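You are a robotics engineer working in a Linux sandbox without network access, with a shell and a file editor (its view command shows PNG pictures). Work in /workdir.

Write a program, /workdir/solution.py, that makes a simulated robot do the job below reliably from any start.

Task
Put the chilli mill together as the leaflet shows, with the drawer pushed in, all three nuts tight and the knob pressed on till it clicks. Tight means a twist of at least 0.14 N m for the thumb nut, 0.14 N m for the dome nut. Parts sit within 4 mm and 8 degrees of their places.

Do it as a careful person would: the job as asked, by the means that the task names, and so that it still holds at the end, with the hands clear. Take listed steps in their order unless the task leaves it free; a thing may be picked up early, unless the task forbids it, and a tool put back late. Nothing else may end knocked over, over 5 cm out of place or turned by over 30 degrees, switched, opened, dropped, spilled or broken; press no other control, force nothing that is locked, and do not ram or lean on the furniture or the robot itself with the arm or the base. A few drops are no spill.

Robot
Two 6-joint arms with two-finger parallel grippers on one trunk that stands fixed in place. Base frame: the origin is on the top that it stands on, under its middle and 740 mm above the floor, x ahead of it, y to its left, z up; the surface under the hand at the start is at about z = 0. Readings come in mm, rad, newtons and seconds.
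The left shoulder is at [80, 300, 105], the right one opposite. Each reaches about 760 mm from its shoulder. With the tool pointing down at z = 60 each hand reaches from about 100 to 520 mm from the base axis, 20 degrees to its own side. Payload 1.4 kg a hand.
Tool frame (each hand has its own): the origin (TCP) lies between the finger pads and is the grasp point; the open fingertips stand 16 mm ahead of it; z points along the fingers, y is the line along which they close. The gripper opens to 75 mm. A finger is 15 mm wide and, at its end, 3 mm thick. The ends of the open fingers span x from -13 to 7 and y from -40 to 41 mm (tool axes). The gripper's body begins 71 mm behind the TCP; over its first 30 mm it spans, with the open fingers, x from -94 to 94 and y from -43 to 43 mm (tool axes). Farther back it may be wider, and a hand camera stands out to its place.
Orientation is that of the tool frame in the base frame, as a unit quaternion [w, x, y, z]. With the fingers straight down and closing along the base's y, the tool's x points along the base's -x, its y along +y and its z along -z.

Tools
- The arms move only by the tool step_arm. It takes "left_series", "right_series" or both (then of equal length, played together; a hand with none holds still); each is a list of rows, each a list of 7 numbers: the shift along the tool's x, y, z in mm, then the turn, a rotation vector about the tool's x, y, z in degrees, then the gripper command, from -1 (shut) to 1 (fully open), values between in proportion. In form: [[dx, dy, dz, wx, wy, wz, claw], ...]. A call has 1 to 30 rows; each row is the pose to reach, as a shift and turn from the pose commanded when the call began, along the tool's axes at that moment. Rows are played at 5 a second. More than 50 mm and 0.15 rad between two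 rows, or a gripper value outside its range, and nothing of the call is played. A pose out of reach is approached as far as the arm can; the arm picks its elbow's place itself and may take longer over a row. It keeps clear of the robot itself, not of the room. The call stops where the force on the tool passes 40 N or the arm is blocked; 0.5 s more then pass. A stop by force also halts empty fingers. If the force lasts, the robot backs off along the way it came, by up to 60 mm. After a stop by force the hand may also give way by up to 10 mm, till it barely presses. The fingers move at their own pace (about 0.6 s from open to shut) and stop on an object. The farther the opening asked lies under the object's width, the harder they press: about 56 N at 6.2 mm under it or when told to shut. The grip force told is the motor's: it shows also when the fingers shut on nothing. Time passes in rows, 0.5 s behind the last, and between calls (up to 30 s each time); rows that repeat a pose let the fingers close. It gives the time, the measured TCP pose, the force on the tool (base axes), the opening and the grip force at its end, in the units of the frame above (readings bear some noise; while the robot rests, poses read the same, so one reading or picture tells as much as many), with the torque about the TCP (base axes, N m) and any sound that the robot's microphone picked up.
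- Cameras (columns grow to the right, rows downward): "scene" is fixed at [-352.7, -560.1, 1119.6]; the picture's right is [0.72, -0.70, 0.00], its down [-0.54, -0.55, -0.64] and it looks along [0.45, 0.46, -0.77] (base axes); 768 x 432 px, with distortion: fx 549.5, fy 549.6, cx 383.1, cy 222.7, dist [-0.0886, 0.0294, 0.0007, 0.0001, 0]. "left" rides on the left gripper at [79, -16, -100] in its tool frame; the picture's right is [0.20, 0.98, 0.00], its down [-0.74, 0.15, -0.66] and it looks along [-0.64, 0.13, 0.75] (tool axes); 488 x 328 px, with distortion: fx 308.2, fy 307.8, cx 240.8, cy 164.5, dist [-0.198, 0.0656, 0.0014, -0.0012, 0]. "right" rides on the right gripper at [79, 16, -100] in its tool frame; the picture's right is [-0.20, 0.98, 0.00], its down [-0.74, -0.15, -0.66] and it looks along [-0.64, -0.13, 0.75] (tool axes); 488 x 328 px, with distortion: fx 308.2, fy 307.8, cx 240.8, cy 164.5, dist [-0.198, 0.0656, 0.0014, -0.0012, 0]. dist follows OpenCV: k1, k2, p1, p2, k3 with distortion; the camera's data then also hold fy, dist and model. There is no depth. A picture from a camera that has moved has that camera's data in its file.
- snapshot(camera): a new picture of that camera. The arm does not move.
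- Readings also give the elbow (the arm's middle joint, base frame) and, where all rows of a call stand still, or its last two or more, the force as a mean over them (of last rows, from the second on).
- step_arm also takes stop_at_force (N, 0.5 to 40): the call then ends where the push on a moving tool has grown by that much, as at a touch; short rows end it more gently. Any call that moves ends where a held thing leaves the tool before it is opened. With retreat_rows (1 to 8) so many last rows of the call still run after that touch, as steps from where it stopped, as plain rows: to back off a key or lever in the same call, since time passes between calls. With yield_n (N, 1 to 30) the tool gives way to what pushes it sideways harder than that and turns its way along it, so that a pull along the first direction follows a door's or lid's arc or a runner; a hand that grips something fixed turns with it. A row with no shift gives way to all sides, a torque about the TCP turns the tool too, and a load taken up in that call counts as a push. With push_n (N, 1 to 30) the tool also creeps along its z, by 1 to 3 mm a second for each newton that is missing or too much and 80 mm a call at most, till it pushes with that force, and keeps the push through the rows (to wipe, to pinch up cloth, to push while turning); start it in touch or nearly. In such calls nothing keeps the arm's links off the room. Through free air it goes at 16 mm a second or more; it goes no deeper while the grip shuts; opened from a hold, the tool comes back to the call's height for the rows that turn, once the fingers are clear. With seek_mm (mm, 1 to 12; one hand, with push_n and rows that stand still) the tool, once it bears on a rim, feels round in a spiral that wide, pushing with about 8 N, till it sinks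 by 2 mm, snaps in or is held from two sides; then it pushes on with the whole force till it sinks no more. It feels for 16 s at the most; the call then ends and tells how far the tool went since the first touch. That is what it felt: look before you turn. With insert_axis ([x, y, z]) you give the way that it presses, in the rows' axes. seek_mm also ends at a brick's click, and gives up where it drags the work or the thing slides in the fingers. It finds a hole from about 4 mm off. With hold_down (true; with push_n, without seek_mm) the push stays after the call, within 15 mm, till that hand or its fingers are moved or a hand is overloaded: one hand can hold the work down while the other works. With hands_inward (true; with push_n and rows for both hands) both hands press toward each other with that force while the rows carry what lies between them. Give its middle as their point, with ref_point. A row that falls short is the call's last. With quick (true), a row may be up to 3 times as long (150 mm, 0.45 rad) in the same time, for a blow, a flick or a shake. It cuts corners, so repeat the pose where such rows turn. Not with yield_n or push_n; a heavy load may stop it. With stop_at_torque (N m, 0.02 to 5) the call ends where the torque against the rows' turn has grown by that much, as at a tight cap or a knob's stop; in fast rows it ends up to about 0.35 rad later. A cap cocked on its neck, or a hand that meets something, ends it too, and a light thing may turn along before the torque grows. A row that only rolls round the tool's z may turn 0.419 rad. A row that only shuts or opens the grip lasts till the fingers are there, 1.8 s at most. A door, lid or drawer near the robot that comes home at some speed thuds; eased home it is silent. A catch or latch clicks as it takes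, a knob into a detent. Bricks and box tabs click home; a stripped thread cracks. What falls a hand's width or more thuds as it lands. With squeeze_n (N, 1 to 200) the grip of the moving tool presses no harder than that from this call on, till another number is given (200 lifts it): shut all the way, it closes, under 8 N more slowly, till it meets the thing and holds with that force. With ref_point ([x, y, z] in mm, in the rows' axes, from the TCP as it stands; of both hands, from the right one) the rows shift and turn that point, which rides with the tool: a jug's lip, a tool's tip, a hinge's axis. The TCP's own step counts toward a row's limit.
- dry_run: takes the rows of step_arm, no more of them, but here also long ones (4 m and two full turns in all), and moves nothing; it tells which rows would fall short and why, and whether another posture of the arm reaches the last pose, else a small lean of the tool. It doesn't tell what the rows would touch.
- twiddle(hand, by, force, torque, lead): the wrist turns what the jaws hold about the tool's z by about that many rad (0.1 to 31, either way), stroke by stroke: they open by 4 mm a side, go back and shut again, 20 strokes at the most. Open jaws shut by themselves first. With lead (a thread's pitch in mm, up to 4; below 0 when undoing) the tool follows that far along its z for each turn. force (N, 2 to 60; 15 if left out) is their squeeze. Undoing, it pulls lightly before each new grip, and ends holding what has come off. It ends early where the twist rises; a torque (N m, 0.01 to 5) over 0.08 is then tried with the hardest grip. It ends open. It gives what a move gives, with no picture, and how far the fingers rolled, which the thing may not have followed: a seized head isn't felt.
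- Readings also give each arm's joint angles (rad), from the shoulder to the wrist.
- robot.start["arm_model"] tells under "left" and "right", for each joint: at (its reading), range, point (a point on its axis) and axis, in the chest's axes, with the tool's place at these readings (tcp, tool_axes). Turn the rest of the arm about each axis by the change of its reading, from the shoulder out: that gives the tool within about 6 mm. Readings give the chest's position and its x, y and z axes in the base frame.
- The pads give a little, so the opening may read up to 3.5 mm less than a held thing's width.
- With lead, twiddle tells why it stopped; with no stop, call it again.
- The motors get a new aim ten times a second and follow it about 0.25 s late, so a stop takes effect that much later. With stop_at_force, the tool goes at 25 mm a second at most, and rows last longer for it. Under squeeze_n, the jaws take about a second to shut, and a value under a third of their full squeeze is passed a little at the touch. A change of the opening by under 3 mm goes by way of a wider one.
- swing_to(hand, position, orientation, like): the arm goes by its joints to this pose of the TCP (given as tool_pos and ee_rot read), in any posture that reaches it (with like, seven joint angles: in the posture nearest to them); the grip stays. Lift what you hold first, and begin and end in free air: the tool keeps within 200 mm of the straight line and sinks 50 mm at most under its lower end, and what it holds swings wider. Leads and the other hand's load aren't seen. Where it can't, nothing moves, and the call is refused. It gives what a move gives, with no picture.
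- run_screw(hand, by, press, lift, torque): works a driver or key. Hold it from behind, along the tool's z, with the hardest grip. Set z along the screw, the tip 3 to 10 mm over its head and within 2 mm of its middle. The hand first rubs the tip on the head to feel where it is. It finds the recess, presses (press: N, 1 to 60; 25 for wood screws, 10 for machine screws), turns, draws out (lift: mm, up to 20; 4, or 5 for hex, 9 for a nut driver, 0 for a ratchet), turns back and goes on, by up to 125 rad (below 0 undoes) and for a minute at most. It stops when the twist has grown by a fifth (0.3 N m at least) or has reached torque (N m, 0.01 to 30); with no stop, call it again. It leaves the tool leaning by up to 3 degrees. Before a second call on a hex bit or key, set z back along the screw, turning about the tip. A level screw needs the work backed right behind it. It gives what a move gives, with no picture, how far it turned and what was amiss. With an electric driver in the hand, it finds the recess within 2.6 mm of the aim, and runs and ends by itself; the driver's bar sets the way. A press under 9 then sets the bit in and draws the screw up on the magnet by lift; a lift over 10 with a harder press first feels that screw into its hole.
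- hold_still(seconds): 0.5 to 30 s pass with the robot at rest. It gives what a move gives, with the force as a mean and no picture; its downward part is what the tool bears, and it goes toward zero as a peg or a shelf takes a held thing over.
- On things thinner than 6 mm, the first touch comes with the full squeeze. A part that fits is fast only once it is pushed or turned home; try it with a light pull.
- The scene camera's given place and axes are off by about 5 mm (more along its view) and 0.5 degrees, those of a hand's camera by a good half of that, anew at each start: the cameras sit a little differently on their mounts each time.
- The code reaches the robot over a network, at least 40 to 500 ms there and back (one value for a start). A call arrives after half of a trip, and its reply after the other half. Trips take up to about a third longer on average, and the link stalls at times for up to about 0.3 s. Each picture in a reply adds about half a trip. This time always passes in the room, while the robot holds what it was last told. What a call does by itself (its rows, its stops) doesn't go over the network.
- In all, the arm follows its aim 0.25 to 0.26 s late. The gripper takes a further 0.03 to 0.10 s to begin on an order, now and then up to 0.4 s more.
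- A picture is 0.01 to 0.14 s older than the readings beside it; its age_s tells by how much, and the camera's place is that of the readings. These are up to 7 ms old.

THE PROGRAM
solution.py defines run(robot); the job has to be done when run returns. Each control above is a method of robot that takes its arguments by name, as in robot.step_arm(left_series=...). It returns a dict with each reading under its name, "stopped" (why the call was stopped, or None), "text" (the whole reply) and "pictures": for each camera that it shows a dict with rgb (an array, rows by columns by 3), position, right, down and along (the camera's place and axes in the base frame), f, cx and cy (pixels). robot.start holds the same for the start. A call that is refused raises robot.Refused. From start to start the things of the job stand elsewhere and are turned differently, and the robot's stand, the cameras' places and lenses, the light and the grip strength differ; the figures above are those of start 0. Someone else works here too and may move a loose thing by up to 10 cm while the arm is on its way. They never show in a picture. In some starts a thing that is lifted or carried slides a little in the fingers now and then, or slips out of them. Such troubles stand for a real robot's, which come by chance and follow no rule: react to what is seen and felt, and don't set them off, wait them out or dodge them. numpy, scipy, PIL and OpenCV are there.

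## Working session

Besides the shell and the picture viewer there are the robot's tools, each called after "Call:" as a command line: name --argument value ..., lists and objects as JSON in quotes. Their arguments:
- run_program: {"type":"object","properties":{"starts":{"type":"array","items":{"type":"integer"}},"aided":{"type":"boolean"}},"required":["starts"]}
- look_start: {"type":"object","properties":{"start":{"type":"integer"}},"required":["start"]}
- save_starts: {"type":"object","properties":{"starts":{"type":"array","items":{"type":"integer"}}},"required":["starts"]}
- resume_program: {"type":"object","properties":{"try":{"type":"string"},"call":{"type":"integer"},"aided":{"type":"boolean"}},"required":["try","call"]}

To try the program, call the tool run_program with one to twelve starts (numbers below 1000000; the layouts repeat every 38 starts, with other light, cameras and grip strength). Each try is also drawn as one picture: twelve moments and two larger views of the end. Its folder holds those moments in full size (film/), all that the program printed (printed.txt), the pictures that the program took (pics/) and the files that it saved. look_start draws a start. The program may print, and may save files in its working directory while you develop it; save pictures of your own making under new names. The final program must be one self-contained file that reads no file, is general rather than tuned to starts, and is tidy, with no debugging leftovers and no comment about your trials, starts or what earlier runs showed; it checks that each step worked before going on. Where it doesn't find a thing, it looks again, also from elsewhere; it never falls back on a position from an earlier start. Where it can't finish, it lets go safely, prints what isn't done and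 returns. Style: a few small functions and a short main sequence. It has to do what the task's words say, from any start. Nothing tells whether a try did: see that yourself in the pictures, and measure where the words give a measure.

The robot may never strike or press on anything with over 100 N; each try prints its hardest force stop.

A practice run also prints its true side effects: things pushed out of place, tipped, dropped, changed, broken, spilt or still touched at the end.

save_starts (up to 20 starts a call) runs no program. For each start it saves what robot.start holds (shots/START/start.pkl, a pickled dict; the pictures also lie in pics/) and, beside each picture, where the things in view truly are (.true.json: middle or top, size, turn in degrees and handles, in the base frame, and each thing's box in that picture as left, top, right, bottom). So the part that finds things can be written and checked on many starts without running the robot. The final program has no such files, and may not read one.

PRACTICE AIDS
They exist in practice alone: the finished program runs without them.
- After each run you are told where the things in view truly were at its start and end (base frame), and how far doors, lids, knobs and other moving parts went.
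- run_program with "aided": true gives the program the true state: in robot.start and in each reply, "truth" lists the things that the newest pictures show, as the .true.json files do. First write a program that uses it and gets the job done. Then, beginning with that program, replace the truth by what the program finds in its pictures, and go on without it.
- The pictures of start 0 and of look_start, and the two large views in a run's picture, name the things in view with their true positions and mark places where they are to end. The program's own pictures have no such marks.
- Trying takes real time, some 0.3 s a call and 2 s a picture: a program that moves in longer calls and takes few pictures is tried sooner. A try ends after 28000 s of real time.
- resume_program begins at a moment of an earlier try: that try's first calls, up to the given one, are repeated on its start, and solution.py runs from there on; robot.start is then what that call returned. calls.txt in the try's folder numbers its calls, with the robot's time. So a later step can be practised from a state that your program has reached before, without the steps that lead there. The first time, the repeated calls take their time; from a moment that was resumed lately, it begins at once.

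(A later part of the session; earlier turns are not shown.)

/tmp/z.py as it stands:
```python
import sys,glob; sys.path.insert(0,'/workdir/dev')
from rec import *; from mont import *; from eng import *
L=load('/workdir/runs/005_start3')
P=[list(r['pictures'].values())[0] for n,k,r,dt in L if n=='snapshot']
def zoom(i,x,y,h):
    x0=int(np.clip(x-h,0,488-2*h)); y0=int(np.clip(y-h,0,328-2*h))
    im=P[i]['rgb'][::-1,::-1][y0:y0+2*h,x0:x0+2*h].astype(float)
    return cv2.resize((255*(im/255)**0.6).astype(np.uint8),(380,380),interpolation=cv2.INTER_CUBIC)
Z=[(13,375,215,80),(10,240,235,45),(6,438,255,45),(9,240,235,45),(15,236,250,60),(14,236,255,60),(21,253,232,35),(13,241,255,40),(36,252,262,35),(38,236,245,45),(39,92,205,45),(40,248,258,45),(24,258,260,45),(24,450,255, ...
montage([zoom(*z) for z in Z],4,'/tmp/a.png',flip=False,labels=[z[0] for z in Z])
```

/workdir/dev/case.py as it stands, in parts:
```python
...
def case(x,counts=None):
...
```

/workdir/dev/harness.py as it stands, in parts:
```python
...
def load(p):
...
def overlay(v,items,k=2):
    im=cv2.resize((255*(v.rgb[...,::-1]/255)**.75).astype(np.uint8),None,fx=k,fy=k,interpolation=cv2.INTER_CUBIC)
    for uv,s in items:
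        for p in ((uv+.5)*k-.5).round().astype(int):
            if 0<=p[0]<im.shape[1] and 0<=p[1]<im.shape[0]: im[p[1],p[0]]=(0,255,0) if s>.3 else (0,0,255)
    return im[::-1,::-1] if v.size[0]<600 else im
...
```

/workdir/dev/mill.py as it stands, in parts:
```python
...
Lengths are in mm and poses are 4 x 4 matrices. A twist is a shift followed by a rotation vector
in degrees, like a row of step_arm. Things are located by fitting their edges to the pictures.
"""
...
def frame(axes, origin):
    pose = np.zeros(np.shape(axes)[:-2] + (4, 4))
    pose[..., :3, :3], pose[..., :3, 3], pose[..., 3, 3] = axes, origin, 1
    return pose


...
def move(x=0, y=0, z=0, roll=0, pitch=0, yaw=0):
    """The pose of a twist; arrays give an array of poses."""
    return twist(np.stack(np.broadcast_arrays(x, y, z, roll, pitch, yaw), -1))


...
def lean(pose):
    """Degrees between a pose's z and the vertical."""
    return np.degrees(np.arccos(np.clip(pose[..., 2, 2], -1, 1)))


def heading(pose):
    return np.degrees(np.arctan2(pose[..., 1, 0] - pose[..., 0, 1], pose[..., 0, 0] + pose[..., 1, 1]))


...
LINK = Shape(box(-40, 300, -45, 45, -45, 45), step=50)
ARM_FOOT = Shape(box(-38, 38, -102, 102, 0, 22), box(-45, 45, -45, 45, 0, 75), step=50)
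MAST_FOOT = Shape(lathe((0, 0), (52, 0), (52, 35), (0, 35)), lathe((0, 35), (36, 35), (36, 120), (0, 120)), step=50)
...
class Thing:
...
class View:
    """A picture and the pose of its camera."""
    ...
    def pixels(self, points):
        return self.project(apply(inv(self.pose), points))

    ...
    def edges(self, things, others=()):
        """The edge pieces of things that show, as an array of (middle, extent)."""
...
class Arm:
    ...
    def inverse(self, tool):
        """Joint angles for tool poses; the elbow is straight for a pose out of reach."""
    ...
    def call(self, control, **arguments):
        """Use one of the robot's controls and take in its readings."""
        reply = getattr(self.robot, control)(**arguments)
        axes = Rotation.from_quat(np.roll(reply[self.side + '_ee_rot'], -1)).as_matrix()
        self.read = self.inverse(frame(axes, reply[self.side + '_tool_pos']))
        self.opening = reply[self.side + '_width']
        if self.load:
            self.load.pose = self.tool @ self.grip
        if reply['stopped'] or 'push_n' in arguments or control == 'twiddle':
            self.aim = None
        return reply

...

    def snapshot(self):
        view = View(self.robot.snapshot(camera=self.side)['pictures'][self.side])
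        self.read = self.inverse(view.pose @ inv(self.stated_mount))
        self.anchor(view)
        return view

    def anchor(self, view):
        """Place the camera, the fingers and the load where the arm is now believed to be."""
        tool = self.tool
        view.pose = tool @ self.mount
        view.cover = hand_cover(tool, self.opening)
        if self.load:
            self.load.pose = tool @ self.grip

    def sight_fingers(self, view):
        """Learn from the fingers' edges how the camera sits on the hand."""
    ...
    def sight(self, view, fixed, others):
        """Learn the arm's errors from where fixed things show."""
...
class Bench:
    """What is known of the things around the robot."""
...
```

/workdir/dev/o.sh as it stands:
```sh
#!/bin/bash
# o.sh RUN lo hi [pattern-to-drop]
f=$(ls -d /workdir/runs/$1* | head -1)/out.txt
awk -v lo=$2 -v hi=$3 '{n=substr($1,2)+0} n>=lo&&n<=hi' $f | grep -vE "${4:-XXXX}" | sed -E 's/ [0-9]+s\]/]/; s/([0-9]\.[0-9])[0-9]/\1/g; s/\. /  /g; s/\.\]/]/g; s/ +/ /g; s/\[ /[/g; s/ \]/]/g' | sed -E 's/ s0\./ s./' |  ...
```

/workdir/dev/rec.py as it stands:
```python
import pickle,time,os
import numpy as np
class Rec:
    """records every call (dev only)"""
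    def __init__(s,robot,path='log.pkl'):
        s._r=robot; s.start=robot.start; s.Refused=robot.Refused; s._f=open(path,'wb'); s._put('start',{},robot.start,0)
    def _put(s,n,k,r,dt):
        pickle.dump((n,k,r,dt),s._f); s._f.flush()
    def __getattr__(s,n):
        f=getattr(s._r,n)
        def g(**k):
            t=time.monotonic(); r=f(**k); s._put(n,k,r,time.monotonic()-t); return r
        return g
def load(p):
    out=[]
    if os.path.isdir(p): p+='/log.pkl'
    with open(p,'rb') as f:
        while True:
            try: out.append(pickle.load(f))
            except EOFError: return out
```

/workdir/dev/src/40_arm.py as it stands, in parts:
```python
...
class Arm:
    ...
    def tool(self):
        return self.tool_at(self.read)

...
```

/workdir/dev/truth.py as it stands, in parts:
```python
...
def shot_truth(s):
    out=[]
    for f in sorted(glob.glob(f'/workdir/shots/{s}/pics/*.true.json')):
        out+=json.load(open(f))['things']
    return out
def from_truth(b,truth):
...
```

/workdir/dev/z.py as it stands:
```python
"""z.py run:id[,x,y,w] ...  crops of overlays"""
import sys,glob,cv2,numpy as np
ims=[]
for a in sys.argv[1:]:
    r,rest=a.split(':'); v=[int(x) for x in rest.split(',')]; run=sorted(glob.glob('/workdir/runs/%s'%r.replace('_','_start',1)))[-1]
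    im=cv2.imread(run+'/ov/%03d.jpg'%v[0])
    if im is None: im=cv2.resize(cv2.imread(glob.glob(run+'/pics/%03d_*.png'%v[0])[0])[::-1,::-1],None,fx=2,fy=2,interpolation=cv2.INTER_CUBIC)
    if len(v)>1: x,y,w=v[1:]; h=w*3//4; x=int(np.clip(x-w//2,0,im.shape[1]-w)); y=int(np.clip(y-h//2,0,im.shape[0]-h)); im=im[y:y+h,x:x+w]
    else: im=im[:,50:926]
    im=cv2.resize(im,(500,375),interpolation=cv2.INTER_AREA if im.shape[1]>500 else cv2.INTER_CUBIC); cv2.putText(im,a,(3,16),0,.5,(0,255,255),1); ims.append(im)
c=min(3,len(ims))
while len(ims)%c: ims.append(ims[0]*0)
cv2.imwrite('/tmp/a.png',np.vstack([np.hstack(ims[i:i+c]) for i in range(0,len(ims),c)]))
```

```bash
cd /workdir/dev; python z.py 014_18:47 014_28:111 014_17:37 014_21:60 014_5:147 014_23:111; ./o.sh 014_start24 98 163 "sight|settle|TRUTH" | cut -c1-130 | head -30
```

```text
[98] fit hopper s62 l774 [1.0 0.0 -2.6 2.0 2.3 0.8] at [314.7 61.7 90.9] lean 0.2 yaw 0.9
[98] DONE h [-1.2 1.7 80.9 -0.1 0.1 0.8]
[98] CHECKPOINT h
[98] plan ['thumb nut'] -> left 1.7 tilt 60 az -100
[98] plan ['thumb nut'] -> right 0.1 tilt 23 az 80
[102] fit thumb nut s79 l223 [2.0 -5.0 -0.1 0.2 0.2 0.1] at [350.0 -193.9 10.3] lean 0.3 yaw -36.8
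[104] fit thumb nut s78 l305 [-1.5 -3.1 0.3 -0.1 0.0 -0.3] at [348.4 -197.1 10.6] lean 0.3 yaw -37.2
[107] fit thumb nut s66 l241 [-0.0 -0.0 0.0 -0.0 -0.0 -0.0] at [347.5 -194.9 42.7] lean 0.3 yaw -36.5
[107] taken tcp [344.6 -197.7 59.5] w 23.5 F [] T [] load [347.5 -194.9 42.7] lean 0.3
[109] fit thumb nut s79 l170 [0.0 -0.0 -0.0 -0.0 0.0 -0.0] at [314.8 126.6 119.9] lean 0.5 yaw 0.3
[111] fit thumb nut s73 l50 [-0 0 -0.0 0.0 -0.6 0.0] at [312.6 122.7 109.9] lean 0.6 yaw -0.1
[113] fit thumb nut s78 l129 [-0.1 -0.0 0.1 -0.0 0.2 -0.0] at [315.2 127.5 115.6] lean 0.4 yaw 0.0
[115] fit thumb nut s69 l93 [-0.0 0.0 -0.0 -0 -0.3 -0.1] at [315.1 126.1 112.0] lean 0.2 yaw 0.1
[115] align [] -> True
[118] fit thumb nut s64 l83 [-0.0 0.0 0.0 0.0 0.4 -0.0] at [314.5 127.0 110.9] lean 0.4 yaw -0.1
[120] fit thumb nut s74 l108 [0.0 -0.0 -0.0 -0.0 0.0 0.0] at [316.0 127.0 114.1] lean 0.3 yaw -0.2
[122] fit thumb nut s70 l92 [0.0 0.0 -0.1 -0.0 -0.4 -0.0] at [314.7 125.8 111.7] lean 0.2 yaw -0.0
[124] fit thumb nut s71 l112 [0.0 -0.0 -0.0 -0.0 -0.0 -0.0] at [314.1 125.5 113.8] lean 0.2 yaw 0.2
[124] align [] -> False
[127] fit thumb nut s70 l79 [-0.1 0.0 0.0 -0.0 -0.3 -0.1] at [314.7 127.3 110.9] lean 1.5 yaw 0.2
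[129] fit thumb nut s81 l158 [0.2 -0.1 0.0 -0.0 0.9 0.0] at [316.2 128.2 117.1] lean 0.2 yaw -0.0
[131] fit thumb nut s75 l82 [-0.0 0.0 -0.0 0.0 -0.3 -0.0] at [314.3 125.1 111] lean 0.4 yaw 0.1
[133] fit thumb nut s73 l94 [0.0 -0.0 -0.1 0.0 -0.1 -0.0] at [314.6 125.9 111.5] lean 0.1 yaw 0.1
[133] align [] -> False
[136] fit thumb nut s67 l82 [0.3 -0.0 -0.3 0.0 0.4 -0.1] at [314.2 126.4 111.1] lean 0.7 yaw 0.1
[138] fit thumb nut s67 l106 [-0.1 0.0 0.1 -0.0 -0.2 0.0] at [313.9 126.3 112.5] lean 0.1 yaw 0.0
[140] fit thumb nut s80 l138 [-0.1 -0.0 0.3 -0.0 0.2 0.0] at [314.8 127.2 116.5] lean 0.3 yaw -0.0
[142] fit thumb nut s70 l94 [-0.0 0.0 -0.0 -0.0 -0.6 -0.0] at [313.5 125.2 112.1] lean 0.3 yaw 0.1
[142] align [] -> False
[145] fit thumb nut s75 l75 [-0.2 0.1 0.3 -0.0 0.5 -0.0] at [315.8 127.9 110.9] lean 0.9 yaw -0.0
```

View /tmp/a.png

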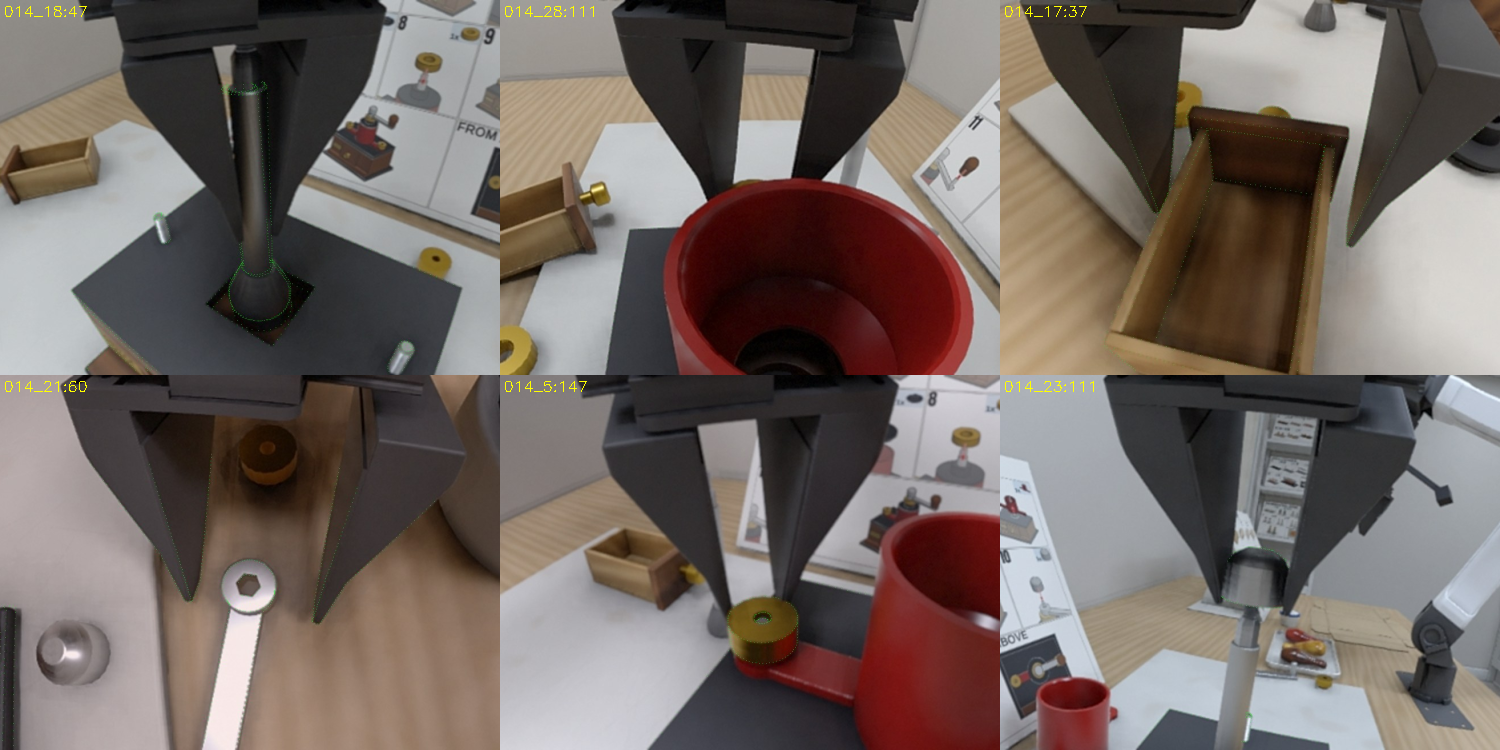

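```bash
cd /workdir/dev; cat > zz.py <<'E'
"""zz.py run:call:name ... side by side raw / overlay crop around a part's fit"""
import sys,glob,re,cv2,numpy as np
E
for s in 14 16 28; do grep -E "fit " ../runs/014_start$s/out.txt | sed -E 's/ +/ /g' | awk '{print}' | cut -c1-140 | tail -$([ $s = 28 ] && echo 40 || echo 11) | head -11; echo; done
```

```text
[67 164s] fit drawer s29 l580 [ 3.23 -0.87 0.86 0.28 -0.24 0.84] at [289.32 109.15 32.84] lean 0.4 yaw 0.8
[71 177s] fit spindle s46 l605 [ 3.33 -0.46 -2.63 0.18 0.76 3.66] at [397.51 254.71 7.37] lean 0.8 yaw 3.7
[74 182s] fit burr ring s1 l478 [ 0.66 -0.44 0.1 -0.01 -0. 0.05] at [236.66 342.56 10.1 ] lean 0.0 yaw 138.1
[78 193s] fit hopper s60 l1560 [-0.02 -3.35 -3.05 -0.52 -0.43 0.02] at [437.2 -28.61 6.95] lean 0.7 yaw 11.0
[82 207s] fit lid s47 l751 [22.38 -4.12 0.51 -0.69 -1.62 1.07] at [339.67 273.76 11.02] lean 1.8 yaw -103.9
[85 213s] fit spacer ring s72 l244 [ 1.76 -0.33 1.11 -0.59 0.16 0.61] at [106.75 122.61 1.61] lean 0.6 yaw -89.4
[88 219s] fit crank s55 l697 [-4.93 -4.85 -3.16 0.65 2.09 0.27] at [ 100.33 -145.06 -2.74] lean 2.2 yaw 146.3
[92 234s] fit thumb nut s71 l243 [ 1.74 -1.87 0.22 0.25 0.23 -0.07] at [ 474.71 -142.84 10.72] lean 0.3 yaw 175.9
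[96 244s] fit thumb nut s0 l0 [0. 0. 0. 0. 0. 0.] at [129. 202. 0.5] lean 0.0 yaw -136.0
[99 254s] fit dome nut s0 l0 [0. 0. 0. 0. 0. 0.] at [151. -29. 0.] lean 0.0 yaw -110.0
[103 266s] fit knob s64 l262 [ 1.07 -1.69 -0.22 -0.5 -0.08 -0.13] at [ 254.09 -206.85 9.78] lean 0.5 yaw 114.9

[56 148s] fit spindle s53 l627 [ 2.62 0.01 -2.42 0.33 -0.01 3.12] at [397.62 55.36 7.58] lean 0.3 yaw 3.1
[59 155s] fit burr ring s56 l485 [-2.26 1.35 -3.86 0.76 0.93 0.1 ] at [355.6 224.46 6.14] lean 1.2 yaw -151.9
[63 169s] fit hopper s67 l1552 [ 0.07 1.49 -0.96 1.35 0.5 -0.17] at [ 345.82 -230.82 9.05] lean 1.4 yaw 90.8
[67 185s] fit lid s58 l406 [ 0.18 -4.63 3.61 -0.47 1.38 -2.13] at [ 153.3 -105.8 8.32] lean 11.6 yaw 133.9
[70 197s] fit spacer ring s67 l361 [ 1.13 -1.9 -1.66 -0.3 -1.22 1.94] at [277.24 64.07 8.84] lean 1.3 yaw -79.1
[74 207s] fit crank s66 l641 [ 1.57 -3.5 -0.53 -0.13 -0.31 -0.32] at [ 234.14 -398.58 9.69] lean 0.3 yaw -123.3
[77 217s] fit thumb nut s72 l235 [-2.76 2.23 -3.12 0.15 0.48 1.17] at [ 474.18 -212.75 7.38] lean 0.5 yaw 6.2
[80 224s] fit thumb nut s68 l238 [-2.3 0.03 -2.43 0.16 0.45 -1.62] at [ 476.64 -272.95 8.07] lean 0.5 yaw 55.4
[83 233s] fit dome nut s16 l155 [ 0.4 1.53 0.07 0.25 -0.06 0.74] at [ 158.42 -274.43 0.07] lean 0.3 yaw 73.7
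[86 240s] fit knob s70 l264 [ 0.94 -0.02 0.12 0.03 0.1 -0.66] at [ 290.91 -304.01 10.12] lean 0.1 yaw -75.7
[90 253s] fit drawer s64 l1197 [ 3.13 -1.1 -1.88 -0.21 -0.67 0.37] at [219.24 -91.45 28.59] lean 4.2 yaw 0.8

[30 65s] fit drawer s59 l1217 [ 1.21 -0.7 0.23 0.57 -0.36 0.44] at [176.48 676.38 10.24] lean 8.4 yaw -160.6
[33 70s] fit spindle s59 l612 [ 2.35 -0.3 -1.78 0.19 0.02 1.48] at [397.32 654.91 8.22] lean 0.2 yaw 1.5
[36 77s] fit burr ring s56 l470 [ 1.38 -0.68 -3.13 0.09 -0.19 -0.09] at [453.41 642.34 6.87] lean 0.2 yaw -59.1
[39 85s] fit hopper s67 l1536 [ 0.41 0.37 -1.49 -0.16 0.13 0.32] at [420.34 250.29 8.51] lean 0.2 yaw -27.7
[42 93s] fit lid s68 l719 [ 1.28 0.33 -2.12 0.84 -0.49 0.21] at [308.37 668.47 8.38] lean 1.0 yaw -75.8
[45 100s] fit spacer ring s64 l363 [ 1.69 0.28 0.87 -0.22 -0.57 0.38] at [179.74 571.26 11.37] lean 0.6 yaw -103.6
[48 108s] fit crank s72 l688 [ 1.42 -1.72 0.72 -0.43 0.82 0.05] at [156.54 201.7 0.98] lean 0.9 yaw -178.0
[51 115s] fit thumb nut s69 l233 [ 0.74 0.42 -2.6 0.17 0.24 -1.17] at [420.71 425.45 7.9 ] lean 0.3 yaw 167.8
[54 123s] fit thumb nut s75 l233 [ 1.13 -1.53 -1.38 0.32 0.34 -0.92] at [307.08 152.52 9.12] lean 0.5 yaw 58.1
[57 132s] fit dome nut s56 l152 [-0.32 -0.71 -1. 0. 0.01 0.67] at [244.68 356.29 9. ] lean 0.0 yaw 142.7
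[60 137s] fit knob s71 l254 [ 0.44 0.69 -0.23 0.27 0.43 -0.18] at [312.31 357.77 9.77] lean 0.5 yaw -137.2
```

```bash
cd /workdir/dev; cat > zc.py <<'E'
"""zc.py run:call ...  raw crop (top) and overlay crop (bottom) round the last fitted thing; found by green dots near the picture's middle is unreliable, so give x,y,w in overlay px or use auto"""
import sys,glob,cv2,numpy as np,pickle
sys.path.insert(0,'/workdir/dev')
import harness as H, mill, re
from mill import *
K={k.name:k for k in vars(mill).values() if isinstance(k,Kind)}
tiles=[];cache={}
for a in sys.argv[1:]:
    r,n=a.split(':'); n=int(n); run=sorted(glob.glob('/workdir/runs/%s'%r.replace('_','_start',1)))[0]
    if run not in cache: cache={run:H.load(run)}
    pic=list(cache[run][n][2]['pictures'].values())[0]
    raw=cv2.resize((255*(pic['rgb'][::-1,::-1,::-1]/255)**.7).astype(np.uint8),None,fx=2,fy=2,interpolation=cv2.INTER_CUBIC)
    cv2.putText(raw,a,(340,220),0,.5,(0,255,255),1)
    tiles.append(cv2.resize(raw[200:560,330:690],(400,400),interpolation=cv2.INTER_CUBIC))
c=min(4,len(tiles))
while len(tiles)%c: tiles.append(tiles[0]*0)
cv2.imwrite('/tmp/a.png',np.vstack([np.hstack(tiles[i:i+c]) for i in range(0,len(tiles),c)]))
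E
python zc.py 014_28:33 014_28:36 014_28:42 014_28:45 014_28:48 014_28:51 014_28:57 014_28:60 014_16:67 014_16:74 014_16:83 014_14:82
```

```text
(no output)
```

View /tmp/a.png

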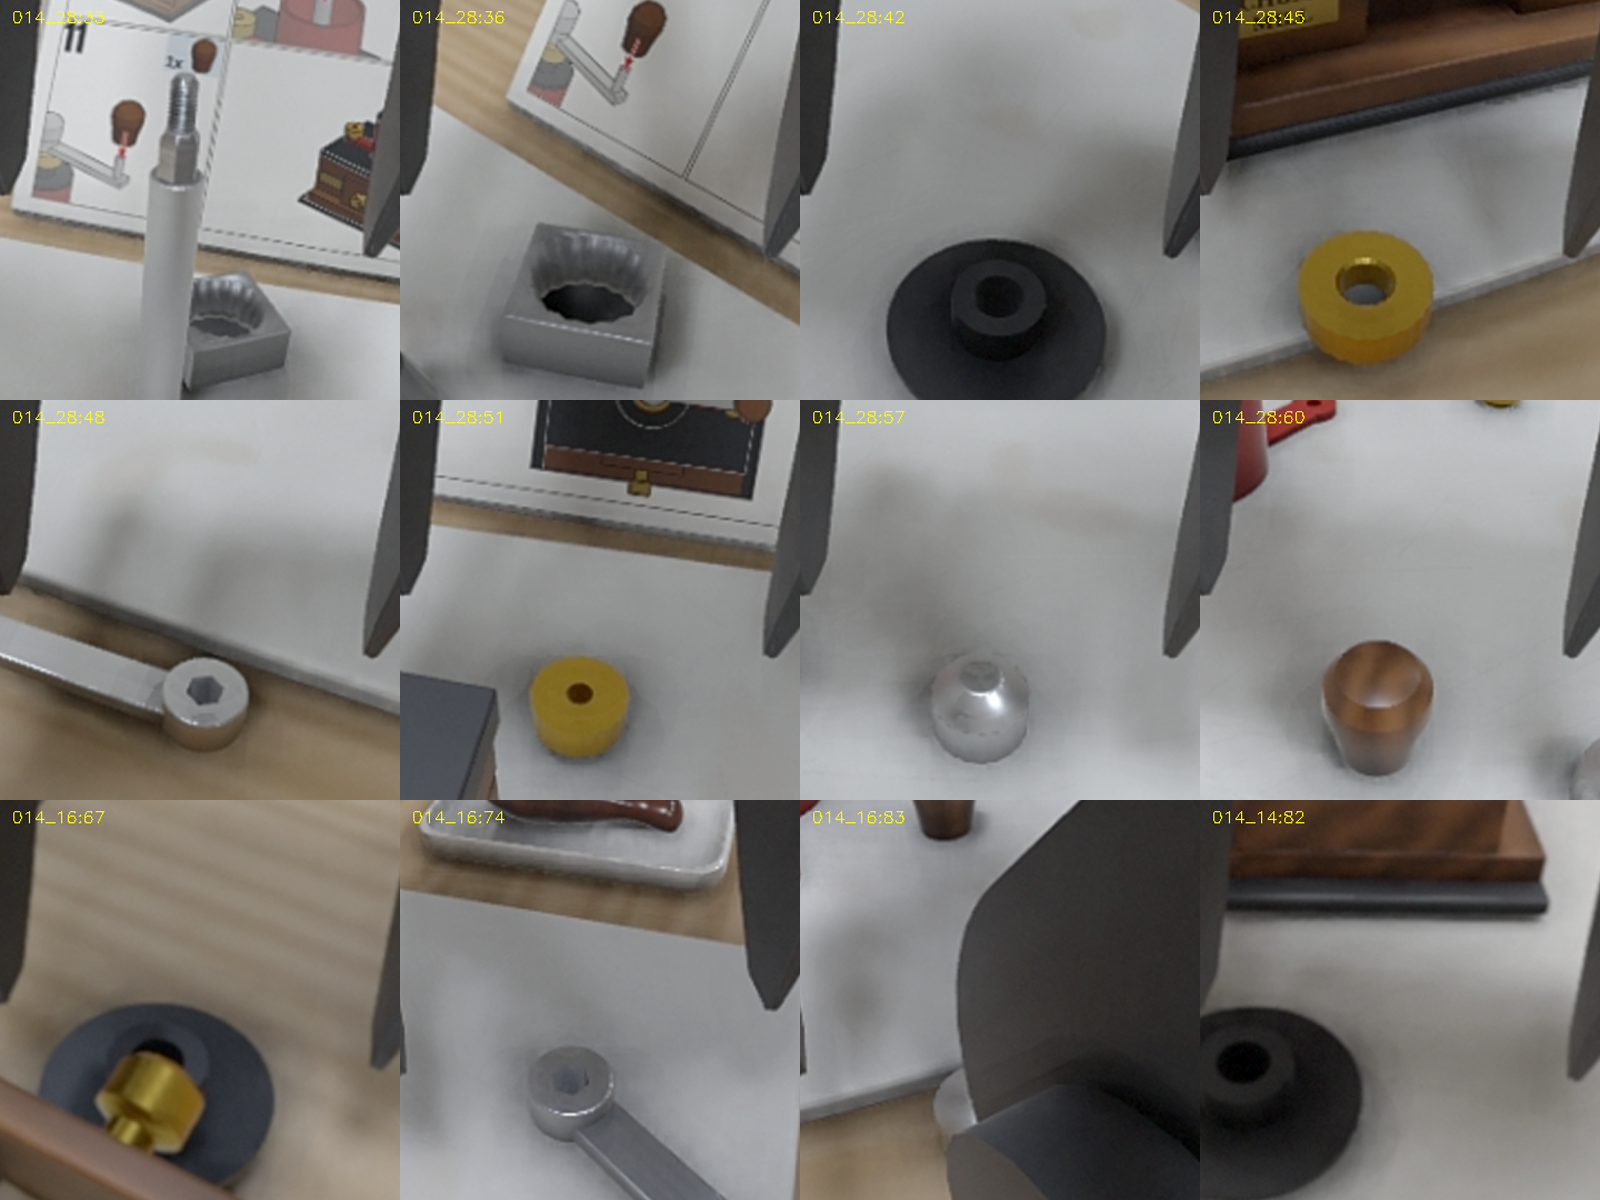

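```bash
cd /workdir/dev; cat > replay.py <<'E'
import sys,glob,os; sys.path.insert(0,'/workdir/dev')
import harness as H, mill
from mill import *
from truth import *
class Fake:
    def __init__(s,start): s.start=start
def rundir(r): return sorted(glob.glob('/workdir/runs/%s'%r.replace('_','_start',1)))[0]
def replay(r,upto=10**9):
    """yields (n, bench, arm, view, truth) for each hand snapshot; bench holds the truth of the start"""
    L=H.load(rundir(r)); start=L[0][2]; b=Bench(Fake(start)); s=int(r.split('_')[1])
    from_truth(b,(start.get('truth') or [])+(shot_truth(s) if s<38 and not start.get('truth') else []))
    for n,(name,k,rep,_) in enumerate(L):
        if n>upto: break
        for a in b.arms:
            if a.side+'_ee_rot' in rep:
                a.read=a.inverse(frame(Rotation.from_quat(np.roll(rep[a.side+'_ee_rot'],-1)).as_matrix(),rep[a.side+'_tool_pos'])); a.opening=rep[a.side+'_width']
        if name=='snapshot' and k['camera']!='scene':
            a=b.arms[k['camera']=='right']; v=View(rep['pictures'][a.side]); a.read=a.inverse(v.pose@inv(a.stated_mount)); a.anchor(v)
            yield n,b,a,v,rep.get('truth',[])
def sheet(ims,c=2,path='/tmp/a.png'):
    while len(ims)%c: ims.append(ims[0]*0)
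    cv2.imwrite(path,np.vstack([np.hstack(ims[i:i+c]) for i in range(0,len(ims),c)]))
E
cat > /tmp/t.py <<'E'
import sys; sys.path.insert(0,'/workdir/dev')
from replay import *
ims=[]
for r,ns in (('014_16',(45,47)),('014_24',(20,24))):
  for n,b,a,v,tr in replay(r,50):
    if a.opening>70: a.sight_fingers(v)
    f=a.sight(v,[b.case],b.loose)
    if f.length>900 and len(ims)<4 and n>8 and n%3==0:
        im=H.overlay(v,[(v.pixels(v.edges([b.case,b.board],b.loose)[:,0]),1)],2).copy(); cv2.putText(im,'%s %d'%(r,n),(5,20),0,.6,(0,255,255),1); ims.append(im)
sheet(ims)
E
OPENBLAS_NUM_THREADS=1 python /tmp/t.py | tail -3
```

```text
   sight left s21 l1610 [-0.58  1.44 -1.46 -0.   -0.13  0.5 ]
   sight left s18 l1586 [-0.67  1.16 -1.28 -0.02 -0.13  0.57]
   sight left s19 l1585 [-0.5   1.29 -1.32 -0.05 -0.09  0.55]
```

View /tmp/a.png

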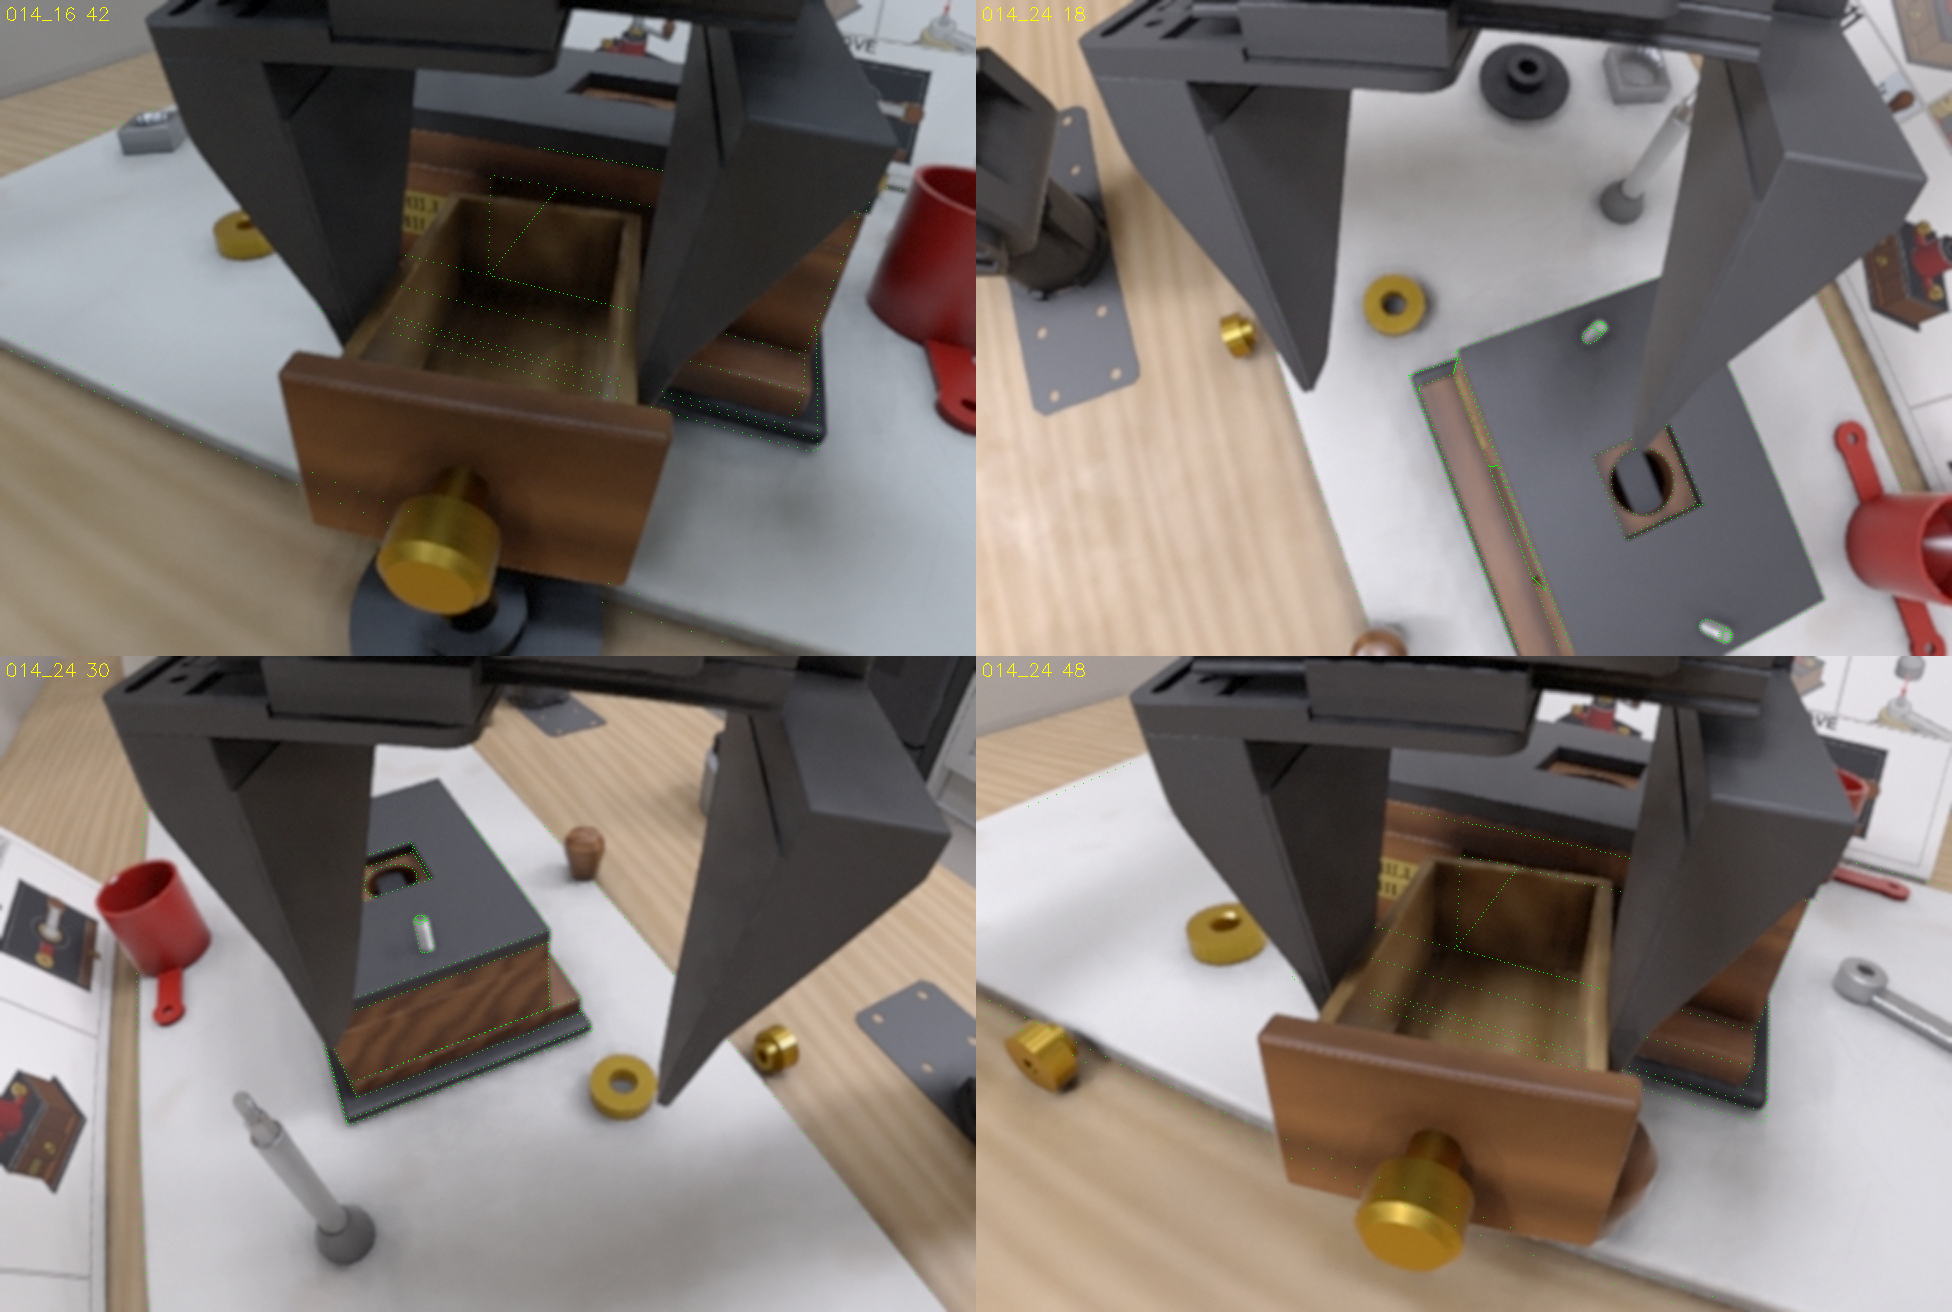

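```bash
cd /workdir/dev; cat > cal0.py <<'E'
"""collect views with camera poses and true things"""
from replay import *
import pickle
H.QUIET[0]=True; H.log=lambda *a:None
out=[]
for d in sorted(glob.glob('/workdir/runs/01[234]_start*')):
    r=os.path.basename(d).replace('start',''); last=None; k=0
    for n,b,a,v,tr in replay(r):
        if not tr: continue
        class B: clutter=[]; case=None; board=None
        t=B(); from_truth(t,tr); case=t.case or b.case; board=t.board or b.board
        if abs(heading(case.pose))>1: break
        tilt={tuple(np.round(x['centre'])):x.get('tilt',0) for x in tr}
        good=[p for p in t.loose if lean(p.pose)<.1 and (min(abs(p.pose[2,3]),abs(p.pose[2,3]-10))<1.1 and (a.opening>p.kind.width+8 or norm(p.middle-a.tool[:3,3])>70))]
        for p in good: p.pose[2,3]=0 if p.pose[2,3]<5 else 10
        seated=[p for p in t.loose if p not in good and lean(p.pose)<.1 and p.kind is HOPPER and abs(p.pose[2,3]-90)<1.5 and a.opening>66]
        rest=[p for p in t.loose if p not in good+seated]
        if a.opening>60 and not any(norm(p.middle-a.tool[:3,3])<50 for p in rest): a.sight_fingers(v)
        v.cover+= [x for o in b.arms if o is not a for x in o.body()]+[Thing(ARM_FOOT,move(*o.base)) for o in b.arms]
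        cov=v.cover[3:]
        f=a.sight(v,[case,board]+good+seated,rest+cov)
        if f.support>.42 and f.length>500 and (last is None or norm(last-v.pose[:3,3])>15):
            last=v.pose[:3,3].copy(); k+=1
            out.append(dict(r=r,n=n,rgb=v.rgb.astype(np.uint8),focus=v.focus,centre=v.centre,dist=v.distortion,pose=v.pose.copy(),tool=a.tool,opening=a.opening,
              things=[('CASE',case.pose,1),('BOARD',board.pose,1)]+[(p.kind.name,p.pose,1) for p in good]+[(p.kind.name,p.pose,2) for p in seated],rest=[(p.kind.name,p.pose) for p in rest],
              body=[(('LINK' if c.shape is LINK else 'HAND' if c.shape is HAND else 'ARM_FOOT'),c.pose) for c in cov]))
    print(r,k,end='; ',flush=True)
pickle.dump(out,open('/tmp/cal.pkl','wb')); print(len(out))
E
export OPENBLAS_NUM_THREADS=1; time python cal0.py
```

```text
012_11 11; 012_19 9; 012_2 31; 012_20 4; 012_29 15; 012_3 0; 012_4 0; 012_6 32; 012_7 12; 012_8 12; 013_10 6; 013_11 18; 013_2 17; 013_29 6; 013_3 8; 013_4 8; 013_6 7; 013_8 28; 014_12 18; 014_14 30; 014_16 25; 014_17 12; 014_18 15; 014_21 31; 014_23 30; 014_24 26; 014_28 35; 014_5 24; 470
real	2m3.070s
user	1m59.282s
sys	0m3.384s
```

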